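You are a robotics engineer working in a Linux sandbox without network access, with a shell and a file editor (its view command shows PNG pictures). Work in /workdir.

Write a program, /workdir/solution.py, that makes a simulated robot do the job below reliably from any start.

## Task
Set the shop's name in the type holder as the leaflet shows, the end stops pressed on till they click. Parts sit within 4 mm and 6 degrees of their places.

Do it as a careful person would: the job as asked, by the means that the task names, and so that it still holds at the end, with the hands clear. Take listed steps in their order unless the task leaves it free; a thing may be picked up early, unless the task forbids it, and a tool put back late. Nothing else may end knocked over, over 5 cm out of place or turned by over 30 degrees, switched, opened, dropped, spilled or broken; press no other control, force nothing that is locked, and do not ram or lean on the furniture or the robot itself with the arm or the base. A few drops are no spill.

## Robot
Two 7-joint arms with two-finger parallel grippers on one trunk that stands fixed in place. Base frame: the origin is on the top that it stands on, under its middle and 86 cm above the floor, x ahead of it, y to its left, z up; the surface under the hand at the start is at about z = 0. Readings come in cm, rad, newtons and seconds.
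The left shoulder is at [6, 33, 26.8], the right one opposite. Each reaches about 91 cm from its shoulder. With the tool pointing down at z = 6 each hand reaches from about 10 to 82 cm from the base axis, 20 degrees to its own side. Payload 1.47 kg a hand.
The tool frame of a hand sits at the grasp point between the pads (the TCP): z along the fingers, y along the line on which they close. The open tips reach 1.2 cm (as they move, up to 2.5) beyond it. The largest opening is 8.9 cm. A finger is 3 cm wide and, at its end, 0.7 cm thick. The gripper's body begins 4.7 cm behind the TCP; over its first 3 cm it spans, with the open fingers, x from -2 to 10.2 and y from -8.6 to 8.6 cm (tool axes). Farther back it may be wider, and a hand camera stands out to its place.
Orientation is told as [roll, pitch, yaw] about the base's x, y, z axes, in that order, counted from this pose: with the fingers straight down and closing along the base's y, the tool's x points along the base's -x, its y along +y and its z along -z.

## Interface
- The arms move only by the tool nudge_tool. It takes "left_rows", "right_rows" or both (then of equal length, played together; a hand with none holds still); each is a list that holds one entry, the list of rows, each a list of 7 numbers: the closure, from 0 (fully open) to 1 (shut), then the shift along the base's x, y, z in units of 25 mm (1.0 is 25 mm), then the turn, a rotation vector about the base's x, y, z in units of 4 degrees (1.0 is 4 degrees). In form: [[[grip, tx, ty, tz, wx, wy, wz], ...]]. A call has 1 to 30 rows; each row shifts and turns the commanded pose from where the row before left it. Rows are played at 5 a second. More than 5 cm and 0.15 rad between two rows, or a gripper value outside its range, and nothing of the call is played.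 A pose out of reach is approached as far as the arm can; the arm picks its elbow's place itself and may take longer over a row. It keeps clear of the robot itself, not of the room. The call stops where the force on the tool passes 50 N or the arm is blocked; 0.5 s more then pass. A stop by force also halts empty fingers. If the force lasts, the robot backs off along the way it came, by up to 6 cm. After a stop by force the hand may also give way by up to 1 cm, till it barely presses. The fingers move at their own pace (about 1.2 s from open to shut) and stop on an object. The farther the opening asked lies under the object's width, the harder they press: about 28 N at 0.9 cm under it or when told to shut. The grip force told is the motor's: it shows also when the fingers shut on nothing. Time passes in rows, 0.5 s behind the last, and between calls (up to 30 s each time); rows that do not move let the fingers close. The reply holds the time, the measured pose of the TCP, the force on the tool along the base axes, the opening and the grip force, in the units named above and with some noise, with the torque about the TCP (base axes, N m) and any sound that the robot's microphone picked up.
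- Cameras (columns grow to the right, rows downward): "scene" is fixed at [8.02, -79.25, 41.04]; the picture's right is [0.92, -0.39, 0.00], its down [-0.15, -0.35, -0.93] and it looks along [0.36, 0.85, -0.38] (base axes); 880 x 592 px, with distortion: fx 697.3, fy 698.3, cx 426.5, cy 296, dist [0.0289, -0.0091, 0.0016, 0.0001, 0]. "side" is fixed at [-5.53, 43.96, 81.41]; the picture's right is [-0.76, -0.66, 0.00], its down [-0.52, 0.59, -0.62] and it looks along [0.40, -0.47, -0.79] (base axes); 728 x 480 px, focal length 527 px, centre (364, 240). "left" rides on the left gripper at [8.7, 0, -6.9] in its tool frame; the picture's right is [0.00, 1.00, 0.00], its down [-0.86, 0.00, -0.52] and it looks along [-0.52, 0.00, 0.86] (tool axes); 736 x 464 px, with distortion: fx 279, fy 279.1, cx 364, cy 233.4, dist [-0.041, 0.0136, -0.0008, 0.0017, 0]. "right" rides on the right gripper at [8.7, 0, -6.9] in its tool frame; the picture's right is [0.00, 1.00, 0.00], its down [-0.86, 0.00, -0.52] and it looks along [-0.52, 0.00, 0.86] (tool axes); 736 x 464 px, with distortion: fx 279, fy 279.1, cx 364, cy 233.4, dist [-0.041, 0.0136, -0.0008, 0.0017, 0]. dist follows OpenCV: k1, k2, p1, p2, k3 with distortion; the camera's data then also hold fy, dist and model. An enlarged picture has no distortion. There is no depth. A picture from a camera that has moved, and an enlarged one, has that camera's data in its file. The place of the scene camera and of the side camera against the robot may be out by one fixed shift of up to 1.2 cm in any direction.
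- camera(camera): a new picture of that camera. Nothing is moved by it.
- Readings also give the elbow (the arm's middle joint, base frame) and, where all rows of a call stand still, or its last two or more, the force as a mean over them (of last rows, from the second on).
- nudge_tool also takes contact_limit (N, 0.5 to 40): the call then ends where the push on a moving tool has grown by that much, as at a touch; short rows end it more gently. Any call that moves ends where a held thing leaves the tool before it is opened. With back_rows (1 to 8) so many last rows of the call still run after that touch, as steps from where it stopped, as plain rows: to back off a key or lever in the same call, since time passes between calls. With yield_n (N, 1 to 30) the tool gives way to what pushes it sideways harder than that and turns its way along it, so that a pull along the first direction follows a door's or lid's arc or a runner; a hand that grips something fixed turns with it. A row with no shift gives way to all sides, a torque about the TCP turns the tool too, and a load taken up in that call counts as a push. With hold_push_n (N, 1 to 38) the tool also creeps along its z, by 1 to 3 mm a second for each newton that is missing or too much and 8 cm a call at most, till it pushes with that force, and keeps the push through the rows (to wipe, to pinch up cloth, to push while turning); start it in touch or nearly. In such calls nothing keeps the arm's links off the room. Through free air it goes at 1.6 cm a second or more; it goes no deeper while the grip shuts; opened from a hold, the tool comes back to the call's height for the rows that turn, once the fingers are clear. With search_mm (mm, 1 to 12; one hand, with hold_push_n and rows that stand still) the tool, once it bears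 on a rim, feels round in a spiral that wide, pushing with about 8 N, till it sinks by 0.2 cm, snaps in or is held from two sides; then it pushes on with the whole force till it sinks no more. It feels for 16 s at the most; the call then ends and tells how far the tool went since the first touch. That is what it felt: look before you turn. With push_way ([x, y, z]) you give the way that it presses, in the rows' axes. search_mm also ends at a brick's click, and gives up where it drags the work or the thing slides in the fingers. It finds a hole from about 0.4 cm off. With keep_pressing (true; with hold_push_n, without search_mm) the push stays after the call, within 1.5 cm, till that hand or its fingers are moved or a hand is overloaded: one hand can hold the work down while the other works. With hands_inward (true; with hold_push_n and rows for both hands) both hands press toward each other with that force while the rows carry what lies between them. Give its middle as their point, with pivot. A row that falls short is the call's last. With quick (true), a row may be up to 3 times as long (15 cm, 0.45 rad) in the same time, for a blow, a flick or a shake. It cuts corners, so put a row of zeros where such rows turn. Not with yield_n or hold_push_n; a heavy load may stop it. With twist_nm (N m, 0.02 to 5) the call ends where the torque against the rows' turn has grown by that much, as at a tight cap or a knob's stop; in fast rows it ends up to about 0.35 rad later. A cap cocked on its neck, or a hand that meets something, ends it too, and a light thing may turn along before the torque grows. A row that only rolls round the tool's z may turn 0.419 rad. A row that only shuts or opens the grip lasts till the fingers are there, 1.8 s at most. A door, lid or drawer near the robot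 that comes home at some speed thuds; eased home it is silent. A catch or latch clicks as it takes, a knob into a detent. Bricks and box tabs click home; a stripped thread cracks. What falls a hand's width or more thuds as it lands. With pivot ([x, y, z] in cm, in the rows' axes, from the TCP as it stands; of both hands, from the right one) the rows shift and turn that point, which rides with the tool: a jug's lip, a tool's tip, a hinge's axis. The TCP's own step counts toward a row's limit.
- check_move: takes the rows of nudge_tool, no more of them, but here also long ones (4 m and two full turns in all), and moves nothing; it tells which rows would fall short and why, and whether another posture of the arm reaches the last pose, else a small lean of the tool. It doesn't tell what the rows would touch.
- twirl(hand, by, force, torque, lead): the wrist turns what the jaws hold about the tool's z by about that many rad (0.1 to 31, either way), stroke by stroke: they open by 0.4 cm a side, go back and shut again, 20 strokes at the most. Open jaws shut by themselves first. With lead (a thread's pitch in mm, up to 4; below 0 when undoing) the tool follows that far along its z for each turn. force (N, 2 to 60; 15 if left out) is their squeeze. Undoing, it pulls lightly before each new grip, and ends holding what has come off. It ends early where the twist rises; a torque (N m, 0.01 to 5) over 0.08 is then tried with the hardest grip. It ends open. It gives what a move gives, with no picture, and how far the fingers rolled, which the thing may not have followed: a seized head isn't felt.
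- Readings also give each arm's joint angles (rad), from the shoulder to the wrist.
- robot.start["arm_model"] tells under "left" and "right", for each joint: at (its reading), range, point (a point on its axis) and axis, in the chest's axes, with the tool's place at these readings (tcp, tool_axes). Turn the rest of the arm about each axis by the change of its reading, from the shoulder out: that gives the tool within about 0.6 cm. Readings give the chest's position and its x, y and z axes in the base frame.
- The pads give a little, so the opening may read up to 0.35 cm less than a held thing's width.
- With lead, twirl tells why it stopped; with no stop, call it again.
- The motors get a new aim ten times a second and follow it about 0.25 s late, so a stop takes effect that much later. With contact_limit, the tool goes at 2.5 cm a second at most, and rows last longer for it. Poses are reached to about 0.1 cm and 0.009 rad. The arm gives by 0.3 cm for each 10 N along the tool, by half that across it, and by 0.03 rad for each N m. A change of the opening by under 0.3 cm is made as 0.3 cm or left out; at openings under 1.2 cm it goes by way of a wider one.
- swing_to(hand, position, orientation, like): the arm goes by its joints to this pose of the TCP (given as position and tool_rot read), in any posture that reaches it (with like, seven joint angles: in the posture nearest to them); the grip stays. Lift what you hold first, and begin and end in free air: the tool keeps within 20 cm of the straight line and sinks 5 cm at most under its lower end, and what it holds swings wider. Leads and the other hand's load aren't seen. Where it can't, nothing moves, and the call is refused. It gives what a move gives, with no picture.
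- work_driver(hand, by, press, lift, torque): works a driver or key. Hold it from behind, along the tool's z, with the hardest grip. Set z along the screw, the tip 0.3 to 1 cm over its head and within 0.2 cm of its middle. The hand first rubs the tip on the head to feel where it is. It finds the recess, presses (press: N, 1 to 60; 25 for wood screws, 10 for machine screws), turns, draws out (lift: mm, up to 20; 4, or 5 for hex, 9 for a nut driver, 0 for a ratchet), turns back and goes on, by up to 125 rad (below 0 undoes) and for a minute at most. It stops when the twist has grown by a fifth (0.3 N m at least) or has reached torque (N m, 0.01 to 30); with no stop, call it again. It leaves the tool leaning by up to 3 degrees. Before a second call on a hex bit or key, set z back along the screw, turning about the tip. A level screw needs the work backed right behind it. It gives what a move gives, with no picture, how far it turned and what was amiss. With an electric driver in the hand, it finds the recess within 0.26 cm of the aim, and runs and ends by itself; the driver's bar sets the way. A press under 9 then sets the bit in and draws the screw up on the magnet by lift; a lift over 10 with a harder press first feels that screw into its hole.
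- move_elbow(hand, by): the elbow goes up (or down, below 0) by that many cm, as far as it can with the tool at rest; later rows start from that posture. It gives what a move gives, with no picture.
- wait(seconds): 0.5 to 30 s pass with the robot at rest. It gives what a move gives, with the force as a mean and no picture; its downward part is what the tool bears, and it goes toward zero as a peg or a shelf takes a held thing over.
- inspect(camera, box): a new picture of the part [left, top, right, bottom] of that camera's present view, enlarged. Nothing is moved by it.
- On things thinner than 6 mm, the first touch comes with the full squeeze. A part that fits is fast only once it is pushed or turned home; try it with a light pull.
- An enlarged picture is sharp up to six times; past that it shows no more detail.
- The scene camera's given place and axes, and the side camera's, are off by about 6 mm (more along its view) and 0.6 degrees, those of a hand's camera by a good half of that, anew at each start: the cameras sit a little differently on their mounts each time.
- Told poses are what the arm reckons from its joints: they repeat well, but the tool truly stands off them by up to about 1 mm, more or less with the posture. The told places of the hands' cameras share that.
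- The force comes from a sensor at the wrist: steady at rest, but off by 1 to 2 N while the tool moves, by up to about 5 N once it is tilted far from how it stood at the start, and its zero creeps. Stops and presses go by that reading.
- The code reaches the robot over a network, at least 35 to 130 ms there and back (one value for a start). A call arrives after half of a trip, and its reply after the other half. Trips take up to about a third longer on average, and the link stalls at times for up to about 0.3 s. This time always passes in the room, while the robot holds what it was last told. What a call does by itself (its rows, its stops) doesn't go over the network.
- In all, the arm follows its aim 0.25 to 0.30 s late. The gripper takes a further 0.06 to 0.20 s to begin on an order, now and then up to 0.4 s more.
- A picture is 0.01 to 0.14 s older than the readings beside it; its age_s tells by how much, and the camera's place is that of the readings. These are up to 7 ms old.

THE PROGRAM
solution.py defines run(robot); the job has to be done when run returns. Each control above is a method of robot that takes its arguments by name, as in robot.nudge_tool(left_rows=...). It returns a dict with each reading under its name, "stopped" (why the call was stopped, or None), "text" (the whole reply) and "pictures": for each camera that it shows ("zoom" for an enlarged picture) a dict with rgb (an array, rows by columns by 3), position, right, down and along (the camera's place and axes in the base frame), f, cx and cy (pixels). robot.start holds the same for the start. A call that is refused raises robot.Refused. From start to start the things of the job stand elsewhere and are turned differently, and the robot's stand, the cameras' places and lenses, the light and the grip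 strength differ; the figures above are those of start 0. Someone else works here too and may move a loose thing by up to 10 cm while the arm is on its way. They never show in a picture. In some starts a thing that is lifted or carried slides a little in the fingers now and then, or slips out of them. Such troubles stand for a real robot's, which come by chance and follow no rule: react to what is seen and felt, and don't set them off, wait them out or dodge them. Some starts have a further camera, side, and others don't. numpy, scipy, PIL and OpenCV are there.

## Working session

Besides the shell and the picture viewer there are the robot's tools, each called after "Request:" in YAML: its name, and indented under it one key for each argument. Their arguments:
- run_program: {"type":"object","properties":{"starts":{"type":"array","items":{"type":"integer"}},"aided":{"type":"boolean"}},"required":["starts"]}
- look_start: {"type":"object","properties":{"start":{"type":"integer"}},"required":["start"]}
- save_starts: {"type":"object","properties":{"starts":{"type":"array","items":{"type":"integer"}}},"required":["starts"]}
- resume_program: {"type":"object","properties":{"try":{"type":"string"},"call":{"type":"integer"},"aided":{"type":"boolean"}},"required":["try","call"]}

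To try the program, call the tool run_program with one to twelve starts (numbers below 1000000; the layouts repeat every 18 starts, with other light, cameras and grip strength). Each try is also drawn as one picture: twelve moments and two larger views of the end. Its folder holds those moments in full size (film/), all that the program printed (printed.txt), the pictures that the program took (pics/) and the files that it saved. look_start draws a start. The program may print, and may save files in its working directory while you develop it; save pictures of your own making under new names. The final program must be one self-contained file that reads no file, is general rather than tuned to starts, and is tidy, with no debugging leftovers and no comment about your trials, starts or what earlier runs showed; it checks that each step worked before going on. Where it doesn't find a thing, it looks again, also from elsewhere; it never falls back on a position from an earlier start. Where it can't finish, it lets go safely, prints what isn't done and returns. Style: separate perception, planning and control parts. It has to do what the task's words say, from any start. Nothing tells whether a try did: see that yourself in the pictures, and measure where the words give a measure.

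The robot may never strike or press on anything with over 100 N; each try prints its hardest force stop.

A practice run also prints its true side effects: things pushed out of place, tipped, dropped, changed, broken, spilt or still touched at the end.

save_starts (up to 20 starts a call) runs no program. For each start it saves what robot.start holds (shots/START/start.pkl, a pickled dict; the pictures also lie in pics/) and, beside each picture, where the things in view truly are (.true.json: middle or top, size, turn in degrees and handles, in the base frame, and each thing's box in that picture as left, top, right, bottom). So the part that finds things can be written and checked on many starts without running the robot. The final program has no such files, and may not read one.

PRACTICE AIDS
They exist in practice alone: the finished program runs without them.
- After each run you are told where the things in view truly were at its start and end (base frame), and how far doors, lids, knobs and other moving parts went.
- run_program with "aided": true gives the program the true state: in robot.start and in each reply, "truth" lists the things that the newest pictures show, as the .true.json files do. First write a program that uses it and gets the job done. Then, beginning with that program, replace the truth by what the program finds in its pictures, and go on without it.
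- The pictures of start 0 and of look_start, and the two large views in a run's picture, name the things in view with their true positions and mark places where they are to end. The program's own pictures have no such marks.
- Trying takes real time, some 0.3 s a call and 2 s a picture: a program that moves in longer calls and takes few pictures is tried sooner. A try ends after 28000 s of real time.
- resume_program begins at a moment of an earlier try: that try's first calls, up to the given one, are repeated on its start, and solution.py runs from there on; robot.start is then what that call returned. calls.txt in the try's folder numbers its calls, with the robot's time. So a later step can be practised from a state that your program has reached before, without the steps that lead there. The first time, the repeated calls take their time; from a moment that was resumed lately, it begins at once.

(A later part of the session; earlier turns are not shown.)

View /workdir/v/a.png

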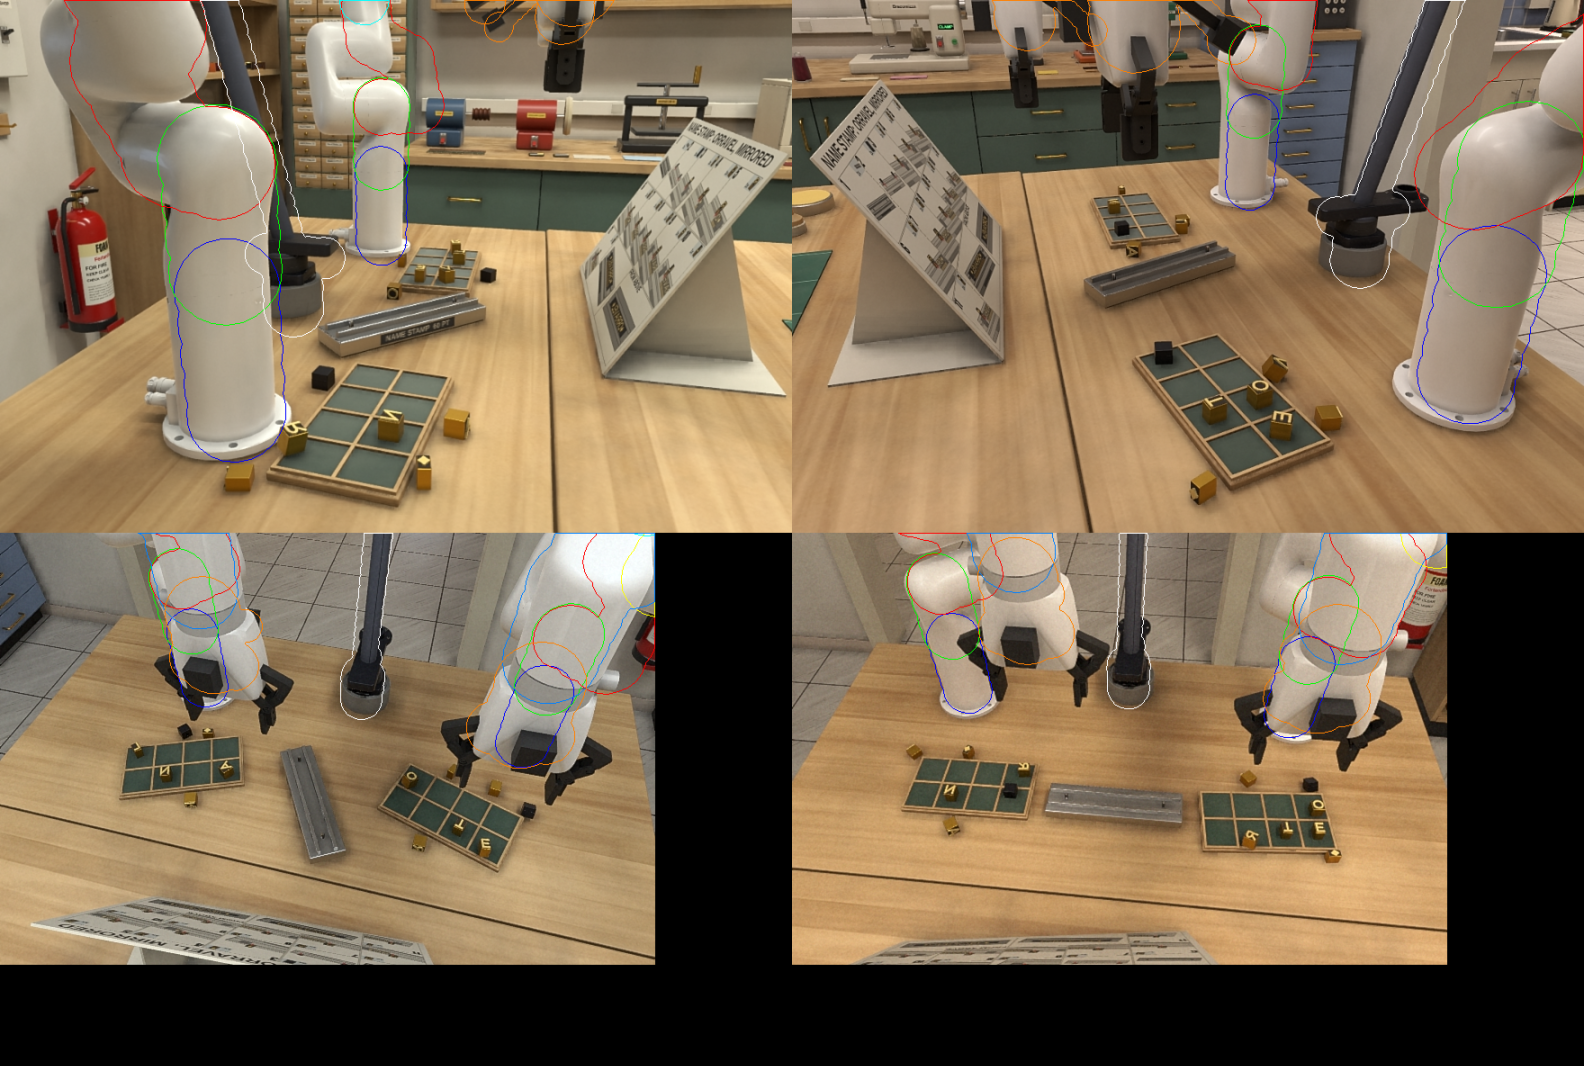

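```bash
cd /workdir && ls -la . src exp runs
```

```text
.:
total 68
drwxr-xr-x  9 agent agent  4096 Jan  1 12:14 .
drwxr-xr-x 22 root  root   4096 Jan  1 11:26 ..
drwxr-xr-x  2 agent agent  4096 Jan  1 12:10 exp
drwxr-xr-x  2 agent agent  4096 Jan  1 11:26 pics
drwxr-xr-x 10 agent agent  4096 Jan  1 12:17 runs
drwxr-xr-x 20 agent agent  4096 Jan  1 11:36 shots
-rw-r--r--  1 agent agent   143 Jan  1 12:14 show.sh
-rw-r--r--  1 agent agent 16738 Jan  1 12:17 solution.py
drwxr-xr-x  2 agent agent  4096 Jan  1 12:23 src
drwxr-xr-x  3 agent agent  4096 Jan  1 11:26 start0
-rw-r--r--  1 agent agent   738 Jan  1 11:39 tab.py
drwxr-xr-x  2 agent agent  4096 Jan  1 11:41 v

exp:
total 40
drwxr-xr-x 2 agent agent 4096 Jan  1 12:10 .
drwxr-xr-x 9 agent agent 4096 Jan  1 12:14 ..
-rw-r--r-- 1 agent agent  602 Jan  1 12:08 base.py
-rw-r--r-- 1 agent agent 1376 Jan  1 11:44 e2.py
-rw-r--r-- 1 agent agent  917 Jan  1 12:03 e3.py
-rw-r--r-- 1 agent agent 1439 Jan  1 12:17 e4.py
-rw-r--r-- 1 agent agent 2641 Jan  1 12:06 fing.py
-rw-r--r-- 1 agent agent 3725 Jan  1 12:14 lib.py
-rw-r--r-- 1 agent agent 1358 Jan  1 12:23 m.py
-rw-r--r-- 1 agent agent  827 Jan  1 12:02 mont.py

runs:
total 40
drwxr-xr-x 10 agent agent 4096 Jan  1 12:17 .
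drwxr-xr-x  9 agent agent 4096 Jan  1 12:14 ..
drwxr-xr-x  3 agent agent 4096 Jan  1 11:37 002_start1
drwxr-xr-x  4 agent agent 4096 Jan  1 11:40 003_start0
drwxr-xr-x  4 agent agent 4096 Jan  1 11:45 004_start17
drwxr-xr-x  4 agent agent 4096 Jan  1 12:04 005_start16
drwxr-xr-x  4 agent agent 4096 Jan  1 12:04 005_start8
drwxr-xr-x  4 agent agent 4096 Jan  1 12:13 006_start17
drwxr-xr-x  4 agent agent 4096 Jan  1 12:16 007_start17
drwxr-xr-x  4 agent agent 4096 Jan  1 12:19 008_start17

src:
total 36
drwxr-xr-x 2 agent agent 4096 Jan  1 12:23 .
drwxr-xr-x 9 agent agent 4096 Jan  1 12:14 ..
-rw-r--r-- 1 agent agent 1886 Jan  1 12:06 a_geometry.py
-rw-r--r-- 1 agent agent 1390 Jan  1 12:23 b_facts.py
-rw-r--r-- 1 agent agent 8027 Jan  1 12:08 c_view.py
-rw-r--r-- 1 agent agent 1245 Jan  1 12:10 e_holder.py
-rw-r--r-- 1 agent agent 5111 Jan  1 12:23 h_arm.py
```

```bash
cd /workdir && cat src/a_geometry.py src/b_facts.py src/c_view.py
```

```text
import itertools
import math

import cv2
import numpy as np
from scipy.optimize import least_squares
from scipy.spatial.transform import Rotation

# --------------------------------------------------------------------------
# Geometry (cm, rad)
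# --------------------------------------------------------------------------

EX, EY, EZ = np.eye(3)
HANDS = ("left", "right")
TOOL_DOWN = np.diag([-1.0, 1.0, -1.0])
CORNERS = np.array(list(itertools.product((-1.0, 1.0), repeat=3)))


def unit(v):
    return np.asarray(v, float) / np.linalg.norm(v)


def turn(vector):
    """Rotation matrix of a rotation vector."""
    return cv2.Rodrigues(np.asarray(vector, float))[0]


def turn_vector(matrix):
    return Rotation.from_matrix(matrix).as_rotvec()


def yaw(angle):
    return turn(EZ * angle)


class Pose:
    """A rigid transform: axes (columns of rot) and origin."""

    def __init__(self, rot=None, pos=(0.0, 0.0, 0.0)):
        self.rot = np.eye(3) if rot is None else np.asarray(rot, float)
        self.pos = np.asarray(pos, float)

    def __matmul__(self, other):
        return Pose(self.rot @ other.rot, self.rot @ other.pos + self.pos)

    def inv(self):
        return Pose(self.rot.T, -self.rot.T @ self.pos)

    def out(self, points):
        """Local points in the parent frame."""
        return np.asarray(points, float) @ self.rot.T + self.pos

    def into(self, points):
        """Parent points in the local frame."""
        return (np.asarray(points, float) - self.pos) @ self.rot

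    def shifted(self, step):
        return Pose(self.rot, self.pos + step)

    def nudged(self, step):
        """Shifted by step[:3] and turned about its origin by step[3:6], in parent axes."""
        return Pose(turn(step[3:6]) @ self.rot, self.pos + step[:3])

    def step_to(self, other):
        return np.r_[other.pos - self.pos, turn_vector(other.rot @ self.rot.T)]


CAMERA_MOUNT = Pose([[0.0, -0.8563, -0.5164], [1.0, 0.0, 0.0], [0.0, -0.5164, 0.8563]], (8.675, 0.0, -6.89))
FULL_OPENING = 8.89


def finger_tip(opening):
    """How far the tips reach beyond the TCP; the fingers swing on 5.5 cm links."""
    return 5.5 * math.sqrt(1 - ((opening / 2 - 0.9) / 5.5) ** 2) - 3.004


HOLDER_HALF = np.array([11.68, 3.03])
HOLDER_FLOOR = 2.2
RAIL_TOP = 3.0
PIN_X = 8.42
PIN_TOP = 3.2

# Capsules of the foot and the links, from the shoulder with the arm straight up; the last in tool axes.
LINK_CAPSULES = (
    [((0, 0, -25), (0, 0, -12), 4.9)],
    [((0, 0, -10), (0, 0, 0), 5.2)],
    [((0, 0, 0), (0, 7, 0), 5.0), ((0, 7, 0), (0, 7, 9), 4.6), ((0, 7, 9), (0, 0, 13), 4.6), ((0, 0, 13), (0, 0, 19), 4.6)],
    [((0, 0, 21), (5.25, 0, 29.3), 4.6)],
    [((5.25, 0, 29.3), (5.25, -6, 29.3), 4.4), ((5.25, -6, 29.3), (-2.5, 0, 42), 4.2), ((-2.5, 0, 42), (-2.5, 0, 46), 4.0)],
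    [((-2.5, 0, 48), (-2.5, 0, 52), 4.0), ((-2.5, 0, 52), (-2.5, 5, 57), 3.5), ((-2.5, 5, 57), (-2.5, 5, 63.55), 3.5)],
    [((-2.5, 2, 63.55), (-2.5, -1, 63.55), 3.9), ((-10.1, 0, 63), (-10.1, 0, 70), 4.0)],
    [((0, 0, -15), (0, 0, -9), 4.0), ((0, -2.5, -8.5), (0, 2.5, -8.5), 2.8), ((4, 0, -12), (8.7, 0, -7.5), 1.2),
     ((8.9, -0.6, -7.4), (8.9, 0.6, -7.4), 2.0)],
)
MAST_CAPSULES = [((0, 0, 0), (0, 0, 6), 4.5), ((-4, 0, 8), (5, 0, 8), 3.0), ((0, 0, 8), (-15, 0, 70), 2.5)]


class View:
    """A picture with its camera, whose axes are right, down and along."""

    def __init__(self, picture, mount_error=None):
        self.rgb = np.ascontiguousarray(picture["rgb"])
        self.height, self.width = self.rgb.shape[:2]
        self.focal = np.array([picture["f"], picture.get("fy", picture["f"])], float)
        self.centre = np.array([picture["cx"], picture["cy"]], float) - 0.5
        self.dist = np.array(picture.get("dist", np.zeros(5)), float)
        axes = np.column_stack([picture[k] for k in ("right", "down", "along")])
        self.pose = Pose(Rotation.from_matrix(axes).as_matrix(), picture["position"])
        if mount_error is not None:
            self.pose = self.pose @ mount_error
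        self._log = None

    @property
    def log(self):
        """Lightly smoothed log colour: edges in it count alike in light and shade."""
        if self._log is None:
            self._log = np.log(cv2.GaussianBlur(self.rgb.astype(np.float32), (0, 0), 0.8) + 12.0)
        return self._log

    def pixels(self, local):
        """Pixels of points given in the camera's own frame."""
        xy = local[..., :2] / np.maximum(local[..., 2:], 1e-3)
        if self.dist.any():
            k1, k2, p1, p2, k3 = self.dist
            x, y = xy[..., 0], xy[..., 1]
            r2 = np.minimum(x * x + y * y, 4.0)
            gain = 1 + r2 * (k1 + r2 * (k2 + r2 * k3))
            xy = np.stack([x * gain + 2 * p1 * x * y + p2 * (r2 + 2 * x * x),
                           y * gain + p1 * (r2 + 2 * y * y) + 2 * p2 * x * y], -1)
        return xy * self.focal + self.centre

    def project(self, points):
        return self.pixels(self.pose.into(points))

    def rays(self, pixels):
        xy = (np.asarray(pixels, float).reshape(-1, 2) - self.centre) / self.focal
        if self.dist.any():
            xy = cv2.undistortPoints(xy[:, None], np.eye(3), self.dist)[:, 0]
        rays = np.c_[xy, np.ones(len(xy))] @ self.pose.rot.T
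        return rays / np.linalg.norm(rays, axis=1, keepdims=True)

    def on_level(self, pixels, height):
        """Where the rays through these pixels meet a level plane."""
        rays = self.rays(pixels)
        reach = (height - self.pose.pos[2]) / np.minimum(rays[:, 2], -1e-3)
        return self.pose.pos + rays * reach[:, None]

    def scale(self, point):
        """Pixels to a centimetre at this point."""
        return self.focal[0] / max(self.pose.into(point)[2], 1.0)

    def inside(self, pixels, margin=0):
        u, v = pixels[..., 0], pixels[..., 1]
        return (u >= margin) & (u <= self.width - 1 - margin) & (v >= margin) & (v <= self.height - 1 - margin)

    def sample(self, image, pixels):
        """Values of an image of this view at a two-dimensional array of pixels."""
        grid = np.ascontiguousarray(pixels, np.float32)
        return cv2.remap(image, grid, None, cv2.INTER_LINEAR, borderMode=cv2.BORDER_REPLICATE)


def edge_points(segments, spacing):
    """Points along segments [(a, b), ...], with their directions and segment numbers."""
    points, ways, owners = [], [], []
    for k, (a, b) in enumerate(np.asarray(segments, float)):
        count = max(2, int(np.linalg.norm(b - a) / spacing))
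        points.append(a + (b - a) * ((np.arange(count) + 0.5) / count)[:, None])
        ways.append(np.tile(unit(b - a), (count, 1)))
        owners.append(np.full(count, k))
    return np.vstack(points), np.vstack(ways), np.concatenate(owners)


def edge_slopes(view, pixels, normals, reach):
    """Colour slope across edges: one row for each pixel, at offsets -reach to reach."""
    offsets = np.arange(-reach - 1, reach + 2)
    across = pixels[:, None] + offsets[None, :, None] * normals[:, None]
    along = normals[:, None, ::-1] * (1.5, -1.5)
    profile = sum(view.sample(view.log, across + k * along) for k in (-1, 0, 1)) / 3
    return (profile[:, 2:] - profile[:, :-2]) / 2


def peak_offsets(strength, pull=0.0):
    """Offset and height of each row's best peak; pull favours the row's middle."""
    reach = strength.shape[1] // 2
    offsets = np.arange(-reach, reach + 1)
    left, mid, right = strength[:, :-2], strength[:, 1:-1], strength[:, 2:]
    peaks = np.where((mid >= left) & (mid >= right), mid, 0.0)
    best = np.argmax(peaks * np.exp(-pull * (offsets[1:-1] / reach) ** 2), axis=1)
    rows = np.arange(len(best))
    a, b, c = left[rows, best], mid[rows, best], right[rows, best]
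    fine = np.clip(0.5 * (c - a) / np.maximum(2 * b - a - c, 1e-6), -0.5, 0.5)
    return offsets[1:-1][best] + fine, peaks[rows, best]


def image_normals(pixels, pixels_ahead):
    way = pixels_ahead - pixels
    way /= np.maximum(np.linalg.norm(way, axis=1, keepdims=True), 1e-9)
    return way[:, ::-1] * (1.0, -1.0)


def gauss_newton(residual, x, prior, spread, soft, rounds=3):
    """Robust least squares; x is held near prior with the given spread."""
    x = np.array(x, float)
    stiffness = np.diag(1.0 / np.asarray(spread, float) ** 2)
    for _ in range(rounds):
        r = residual(x)
        jac = np.column_stack([(residual(x + step) - r) / 1e-4 for step in np.eye(len(x)) * 1e-4])
        weight = 1.0 / (1.0 + (r / soft) ** 2) / soft ** 2
        x -= np.linalg.solve(jac.T @ (jac * weight[:, None]) + stiffness,
                             jac.T @ (weight * r) + stiffness @ (x - prior))
    return x


def fit_edges(views, outline, x, spread, reaches, strength, floor):
    """Moves the parameters x till a model's edges lie on those of the pictures.

    outline(x, k) gives the edge points for view k in its camera's frame, their directions and
    whether each is in sight. strength(slopes, k) rates a colour slope as an edge. Returns x and
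    the share of points that ended on an edge.
    """
    prior, share = np.array(x, float), 0.0
    for reach in reaches:
        found, in_sight = [], 0
        for k, view in enumerate(views):
            points, ways, seen = outline(x, k)
            pixels = view.pixels(points)
            normals = image_normals(pixels, view.pixels(points + 0.01 * ways))
            offsets, height = peak_offsets(strength(edge_slopes(view, pixels, normals, reach), k), 0.7)
            seen = seen & view.inside(pixels, 3) & (points[:, 2] > 1.0)
            good = seen & (height > floor)
            in_sight += seen.sum()
            found.append((good, normals[good], (pixels + offsets[:, None] * normals)[good]))

        def residual(trial):
            return np.concatenate([np.sum((views[k].pixels(outline(trial, k)[0][good]) - at) * normals, 1)
                                   for k, (good, normals, at) in enumerate(found)])

        if sum(len(f[1]) for f in found) < 8:
            return np.array(x, float), 0.0
        x = gauss_newton(residual, x, prior, spread, max(0.8, reach / 4))
        share = np.sum(np.abs(residual(x)) < 2.0) / in_sight
    return x, share


def fit_mount_error(views, openings):
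    """How a hand's camera sits off its told place, from pictures of the empty fingers."""
    models = []
    for opening in openings:
        tip, half = finger_tip(opening), opening / 2
        segments = np.array([((1.556, half + 0.685, tip - 0.5), (1.556, half + 0.685, tip - 1.4)),
                             ((1.456, half + 0.55, tip - 0.11), (1.456, half + 0.3, tip - 0.11)),
                             ((1.1, half, tip - 0.1), (-1.1, half, tip - 0.1)),
                             ((-1.5, half, tip - 0.6), (-1.5, half, tip - 2.8))])
        segments[0] = segments[0, ::-1]
        mirrored = segments[:, ::-1] * (1, -1, 1)
        models.append(edge_points(np.vstack([segments, mirrored]), 0.08)[:2])

    def outline(x, k):
        camera = CAMERA_MOUNT @ Pose().nudged(x)
        points, ways = models[k]
        return camera.into(points), ways @ camera.rot, np.ones(len(points), bool)

    x, share = fit_edges(views, outline, np.zeros(6), [0.3] * 3 + [0.007] * 3, (75, 50, 25, 12, 6, 4, 4),
                         lambda slopes, k: -slopes.mean(2), 0.06)
    return Pose().nudged(x), share
```

```bash
cd /workdir && cat src/e_holder.py src/h_arm.py exp/base.py exp/lib.py exp/m.py exp/mont.py
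```

```text
def flat_pose(x, y, angle, z=0.0):
    return Pose(yaw(angle), (x, y, z))


def heading(pose):
    return math.atan2(pose.rot[1, 0], pose.rot[0, 0])


def rectangle(half, z):
    """The four sides of a level rectangle, counter-clockwise from above."""
    a, b = half
    corners = np.array([(-a, -b, z), (a, -b, z), (a, b, z), (-a, b, z)])
    return np.stack([corners, np.roll(corners, -1, 0)], 1)


def fit_holder(views, guess, slack, hidden=None):
    """The holder's pose from the outline of its steel top against the wood."""
    points, ways, _ = edge_points(rectangle(HOLDER_HALF, HOLDER_FLOOR - 0.05), 0.12)
    seen = [np.ones(len(points), bool) if hidden is None else ~hidden(view, guess.out(points)) for view in views]

    def outline(x, k):
        pose = views[k].pose.inv() @ flat_pose(*x)
        return pose.out(points), ways @ pose.rot.T, seen[k]

    scale = max(view.scale(guess.pos) for view in views)
    reaches = [int(max(4, slack * scale * k)) for k in (1.0, 0.6, 0.3, 0.1)] + [4]
    x, share = fit_edges(views, outline, [*guess.pos[:2], heading(guess), 0.0], [slack, slack, slack / 6, 0.03],
                         reaches, lambda slopes, k: slopes[..., 2] - slopes[..., 0], 0.02)
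    return flat_pose(*x), share


def turns_about(axis, angles):
    """A stack of rotations about the y (1) or z (2) axis."""
    c, s = np.cos(angles), np.sin(angles)
    i, j = (2, 0) if axis == 1 else (0, 1)
    out = np.zeros(np.shape(angles) + (3, 3))
    out[..., axis, axis] = 1.0
    out[..., i, i] = out[..., j, j] = c
    out[..., j, i], out[..., i, j] = s, -s
    return out


def spheres(capsules):
    """Spheres (x, y, z, radius) that fill capsules (from, to, radius)."""
    out = []
    for a, b, radius in capsules:
        count = int(np.ceil(np.linalg.norm(np.subtract(b, a)) / (0.8 * radius))) + 1
        out += [(*p, radius) for p in np.linspace(a, b, count)]
    return np.array(out)


class Arm:
    """Kinematics of one arm, from the joint axes that the robot tells."""

    AXES = (2, 1, 2, 1, 2, 1, 2)

    def __init__(self, model, chest):
        undo, points, axes = Pose(), [], []
        for reading, point, axis in zip(model["at"], np.array(model["point"]), model["axis"]):
            points.append(undo.out(point))
            axes.append(undo.rot @ axis)
            rot = turn(-reading * unit(axis))
            undo = undo @ Pose(rot, point - rot @ point)
        self.shoulder = chest + points[0]
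        self.pivots = (np.array(points) - points[0]) * (1, 0, 1)
        self.signs = np.sign([axis[k] for axis, k in zip(axes, self.AXES)])
        self.limits = np.array(model["range"], float)
        tool = undo @ Pose(np.array(model["tool_axes"]).T, model["tcp"])
        self.home = Pose(np.round(tool.rot), (tool.pos - points[0]) * (1, 0, 1))
        parts = [spheres(capsules) for capsules in LINK_CAPSULES]
        self.ball_links = np.concatenate([np.full(len(part), k) for k, part in enumerate(parts)])
        self.balls = np.vstack(parts)
        on_tool = self.ball_links == 7
        self.balls[on_tool, :3] = self.home.out(self.balls[on_tool, :3])

    def frames(self, postures):
        """Rotation and shift of the foot and the seven links, for each posture."""
        angles = np.atleast_2d(postures) * self.signs
        rots = [np.tile(np.eye(3), (len(angles), 1, 1))]
        shifts = [np.tile(self.shoulder, (len(angles), 1))]
        for k, (axis, pivot) in enumerate(zip(self.AXES, self.pivots)):
            rots.append(rots[-1] @ turns_about(axis, angles[:, k]))
            shifts.append(shifts[-1] + (rots[-2] - rots[-1]) @ pivot)
        return np.stack(rots, 1), np.stack(shifts, 1)

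    def tool_poses(self, postures):
        rots, shifts = self.frames(postures)
        return [Pose(r, s) @ self.home for r, s in zip(rots[:, 7], shifts[:, 7])]

    def ball_centres(self, postures):
        rots, shifts = self.frames(postures)
        return np.einsum("nkij,kj->nki", rots[:, self.ball_links], self.balls[:, :3]) + shifts[:, self.ball_links]

    def postures(self, tool, margin=0.08):
        """Postures that put the tool at this pose, sampled over the last joint's angle."""
        elbow, wrist = self.pivots[3], self.pivots[5]
        fore = wrist - elbow
        upper_length, fore_length = np.linalg.norm(elbow), np.linalg.norm(fore)
        q7 = np.arange(-3.0, 3.0, 0.04)
        r6 = tool.rot @ self.home.rot.T @ turns_about(2, -q7)
        centre = tool.pos - self.shoulder - r6 @ (self.home.pos - wrist)
        span = np.linalg.norm(centre, axis=1)
        bend = (span ** 2 - upper_length ** 2 - fore_length ** 2) / (2 * upper_length * fore_length)
        q4 = np.arccos(np.clip(bend, -1, 1)) + math.atan2(elbow[0], elbow[2]) - math.atan2(fore[0], fore[2])
        r4 = turns_about(1, q4)
        line_local = elbow + r4 @ fore
        line_local /= np.linalg.norm(line_local, axis=1, keepdims=True)
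        side_local = np.cross(EY, line_local)
        line, axis6 = centre / span[:, None], r6[:, :, 1]
        along = np.sum(line * axis6, 1)
        across = axis6 - along[:, None] * line
        width = np.maximum(np.linalg.norm(across, axis=1), 1e-9)
        across /= width[:, None]
        share = -along * np.sum(r4[:, :, 2] * line_local, 1) / (width * np.sum(r4[:, :, 2] * side_local, 1))
        possible = (np.abs(bend) < 1) & (np.abs(share) < 1)
        rest = np.sqrt(np.maximum(1 - share ** 2, 0))[:, None] * np.cross(line, across)
        local = np.stack([line_local, side_local, np.cross(line_local, side_local)], 1)
        found = []
        for side in (share[:, None] * across + rest, share[:, None] * across - rest):
            r3 = np.stack([line, side, np.cross(line, side)], 2) @ local
            r56 = np.swapaxes(r3 @ r4, 1, 2) @ r6
            q5, q6 = np.arctan2(-r56[:, 0, 1], r56[:, 1, 1]), np.arctan2(-r56[:, 2, 0], r56[:, 2, 2])
            for flip in (1, -1):
                q1 = np.arctan2(flip * r3[:, 1, 2], flip * r3[:, 0, 2])
                q2 = flip * np.arccos(np.clip(r3[:, 2, 2], -1, 1))
                q3 = np.arctan2(flip * r3[:, 2, 1], -flip * r3[:, 2, 0])
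                found.append(np.column_stack([q1, q2, q3, q4, q5, q6, q7])[possible] * self.signs)
        found = np.vstack(found)
        return found[np.all((found > self.limits[:, 0] + margin) & (found < self.limits[:, 1] - margin), axis=1)]
import pickle,sys,glob,time,json
for f in sorted(glob.glob('/workdir/src/[a-y]_*.py')): exec(compile(open(f).read(),f,'exec'))
sys.path.insert(0,'/workdir/exp')
from mont import mont
np.set_printoptions(precision=3,suppress=True,linewidth=170)
def toolpose(st,h): return Pose(Rotation.from_euler('xyz',st[h+'_tool_rot']).as_matrix()@TOOL_DOWN,st[h+'_position'])
def drawsegs(im,v,S,col=(0,0,255)):
    for a,b in S:
        p=v.project(np.array([a,b])); cv2.line(im,tuple((p[0]*16).astype(int)),tuple((p[1]*16).astype(int)),col,1,cv2.LINE_AA,4)
def bgr(v): return np.ascontiguousarray(v.rgb[:,:,::-1])
import numpy as np, cv2, pickle, time
from scipy.spatial.transform import Rotation as Rot
R0=np.diag([-1.,1,-1])
def RZ(d): return Rot.from_euler('z',d,degrees=True).as_matrix()
def RY(d): return Rot.from_euler('y',d,degrees=True).as_matrix()
def RX(d): return Rot.from_euler('x',d,degrees=True).as_matrix()
class B:
    def __init__(s,robot):
        s.r=robot; s.st=robot.start; s.g={h:0. for h in('left','right')}; s.log=[]
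    def pose(s,h):
        return np.array(s.st[h+'_position']), Rot.from_euler('xyz',s.st[h+'_tool_rot']).as_matrix()@R0
    def brief(s,h,tag=''):
        r=s.st
        print(tag,'t',r['t'],h,r[h+'_position'],r[h+'_tool_rot'],'F',r[h+'_wrist_force'],'T',r[h+'_wrist_torque'],'open',r[h+'_opening'],r[h+'_gripper_force'],'q',r[h+'_joint angles'],'STOP' ,r['stopped'],{k:v for k,v in r.items() if not k.startswith(('left','right','chest')) and k not in('t','text','stopped','pictures','truth')})
    def rows(s,h,p,R,step=2.5):
        p0,Rc=s.pose(h)
        d=np.array(p)-p0; w=Rot.from_matrix(R@Rc.T).as_rotvec()
        n=min(30,int(max(np.linalg.norm(d)/step,np.linalg.norm(w)/0.12))+1)
        return [[s.g[h],*(d/n/2.5),*(np.degrees(w)/n/4)] for _ in range(n)]
    def move(s,h,p,R=None,step=2.5,**k):
        if R is None: R=s.pose(h)[1]
        s.st=s.r.nudge_tool(**{h+'_rows':[s.rows(h,p,R,step)]},**k); s.brief(h,'move')
        return s.st
    def swing(s,h,p,R,**k):
        s.st=s.r.swing_to(hand=h,position=[float(x) for x in p],orientation=Rot.from_matrix(R@R0.T).as_euler('xyz').tolist(),**k); s.brief(h,'swing')
    def grip(s,h,opening,n=1):
        s.g[h]=float(np.clip(1-opening/8.89,0,1))
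        s.st=s.r.nudge_tool(**{h+'_rows':[[[s.g[h],0,0,0,0,0,0]]*n]}); s.brief(h,'grip')
    def keep(s,r,k,cam,tag):
        p=dict(r['pictures'][k]); p['cam']=cam; p['tag']=tag; p['state']={a:b for a,b in s.st.items() if a not in('pictures','text','arm_model')}
        s.log.append(p); return p
    def cam(s,c,tag=''):
        return s.keep(s.r.camera(camera=c),c,c,tag)
    def zoom(s,c,box,tag=''):
        return s.keep(s.r.inspect(camera=c,box=[int(x) for x in box]),'zoom',c,tag)
    def zoomat(s,h,P,z,tag='',cam=None):
        p,R=s.pose(h); c=p+R@np.array([8.7,0,-6.9]); v=R.T@(np.array(P)-c)
        x=v[1]; y=v@np.array([-.855,0,-.519]); d=v@np.array([-.519,0,.855])
        u,w=364+279*x/d,233+279*y/d; a,b=368/z,232/z
        u=np.clip(u,a,736-a); w=np.clip(w,b,464-b)
        return s.zoom(h,[u-a,w-b,u+a,w+b],tag)
    def save(s,name='log.pkl'):
        pickle.dump(s.log,open(name,'wb'))
LOG=[]
_print=print
def print(*a,**k):
    with open('out.txt','a') as f: _print(*a,**k,file=f)
def calib(b,h):
    V=[];O=[]
    b.grip(h,8.89)
    for box in ([131,255,315,371],[413,255,597,371]):
        V.append(View(b.zoom(h,box,'f'))); O.append(b.st[h+'_opening'])
    b.grip(h,3.0); V.append(View(b.zoom(h,[272,250,456,366],'f'))); O.append(b.st[h+'_opening'])
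    E,sh=fit_mount_error(V,O); print('calib',E.pos,sh); return E
def truetool(p): return View(p).pose@CAMERA_MOUNT.inv()
def short(b,h,H,tag):
    r=b.st; p,R=b.pose(h)
    print(tag,'pos_h',H.into(p).round(3),'rot',np.round(r[h+'_tool_rot'],3),'F_h',(H.rot.T@r[h+'_wrist_force']).round(1),'T',(H.rot.T@r[h+'_wrist_torque']).round(2),'open',r[h+'_opening'],r['stopped'],{k:v for k,v in r.items() if not k.startswith(('left','right','chest')) and k not in('t','text','stopped','pictures','truth')})
def step(b,h,d,n=1,still=0,**k):
    rows=[[b.g[h],*(np.array(d)/n/2.5),0,0,0]]*n+[[b.g[h],0,0,0,0,0,0]]*still
    b.st=b.r.nudge_tool(**{h+'_rows':[rows]},**k)
def extra(b): print('   TEXT',[l for l in b.st['text'].split('\n') if not l.startswith(('left_','right_','chest','t:','right joints','left joints'))])
exec(open('exp/base.py').read())
d=pickle.load(open('shots/2/start.pkl','rb'))
A={h:Arm(d['arm_model'][h],np.array(d['chest position'])) for h in HANDS}
for h in HANDS:
    q=np.array(d[h+'_joint angles']); T=A[h].tool_poses(q)[0]; print(T.step_to(toolpose(d,h)))
    t=time.time(); Q=A[h].postures(T); print(len(Q),time.time()-t,Q[np.argmin(np.abs(Q-q).sum(1))],q, max(np.abs(P.step_to(T)).max() for P in A[h].tool_poses(Q)))
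ims=[]
cols=[(255,0,0),(0,255,0),(0,0,255),(255,255,0),(255,0,255),(0,255,255),(255,128,0),(0,128,255)]
for s,c in ((2,'scene'),(1,'scene'),(10,'side'),(17,'side')):
    d=pickle.load(open(f'shots/{s}/start.pkl','rb')); v=View(d['pictures'][c]); im=bgr(v)
    def draw(C,r,col):
        m=np.zeros(im.shape[:2],np.uint8)
        for p,rr in zip(C,r):
            if v.pose.into(p)[2]>5:
                u=unit(p-v.pose.pos); a=unit(np.cross(u,EZ)); b=np.cross(u,a); t=np.linspace(0,6.28,24)[:,None]
                cv2.fillConvexPoly(m,v.project(p+rr*(a*np.cos(t)+b*np.sin(t))).astype(np.int32),1)
        cv2.drawContours(im,cv2.findContours(m,0,1)[0],-1,col,1)
    for h in HANDS:
        C=A[h].ball_centres(d[h+'_joint angles'])[0]
        for k in range(8): draw(C[A[h].ball_links==k],A[h].balls[A[h].ball_links==k,3],cols[k])
    M=spheres(MAST_CAPSULES); draw(M[:,:3],M[:,3],(255,255,255))
    ims.append(im)
mont(ims,2,.9)
import sys,pickle,cv2,numpy as np
def mont(ims,cols,scale=1.0,out='v/a.png'):
    h=max(i.shape[0] for i in ims); w=max(i.shape[1] for i in ims)
    ims=[cv2.copyMakeBorder(i,0,h-i.shape[0],0,w-i.shape[1],cv2.BORDER_CONSTANT) for i in ims]
    while len(ims)%cols: ims.append(np.zeros_like(ims[0]))
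    m=np.vstack([np.hstack(ims[i:i+cols]) for i in range(0,len(ims),cols)])
    if scale!=1: m=cv2.resize(m,None,fx=scale,fy=scale,interpolation=cv2.INTER_AREA if scale<1 else cv2.INTER_CUBIC)
    cv2.imwrite(out,m)
if __name__=='__main__':
    L=pickle.load(open(sys.argv[1],'rb'))
    idx=eval(sys.argv[2]); print([(i,L[i]['tag']) for i in idx])
    mont([np.ascontiguousarray(L[i]['rgb'][:,:,::-1]) for i in idx],int(sys.argv[3]),float(sys.argv[4]) if len(sys.argv)>4 else 1.0, sys.argv[5] if len(sys.argv)>5 else 'v/a.png')
```

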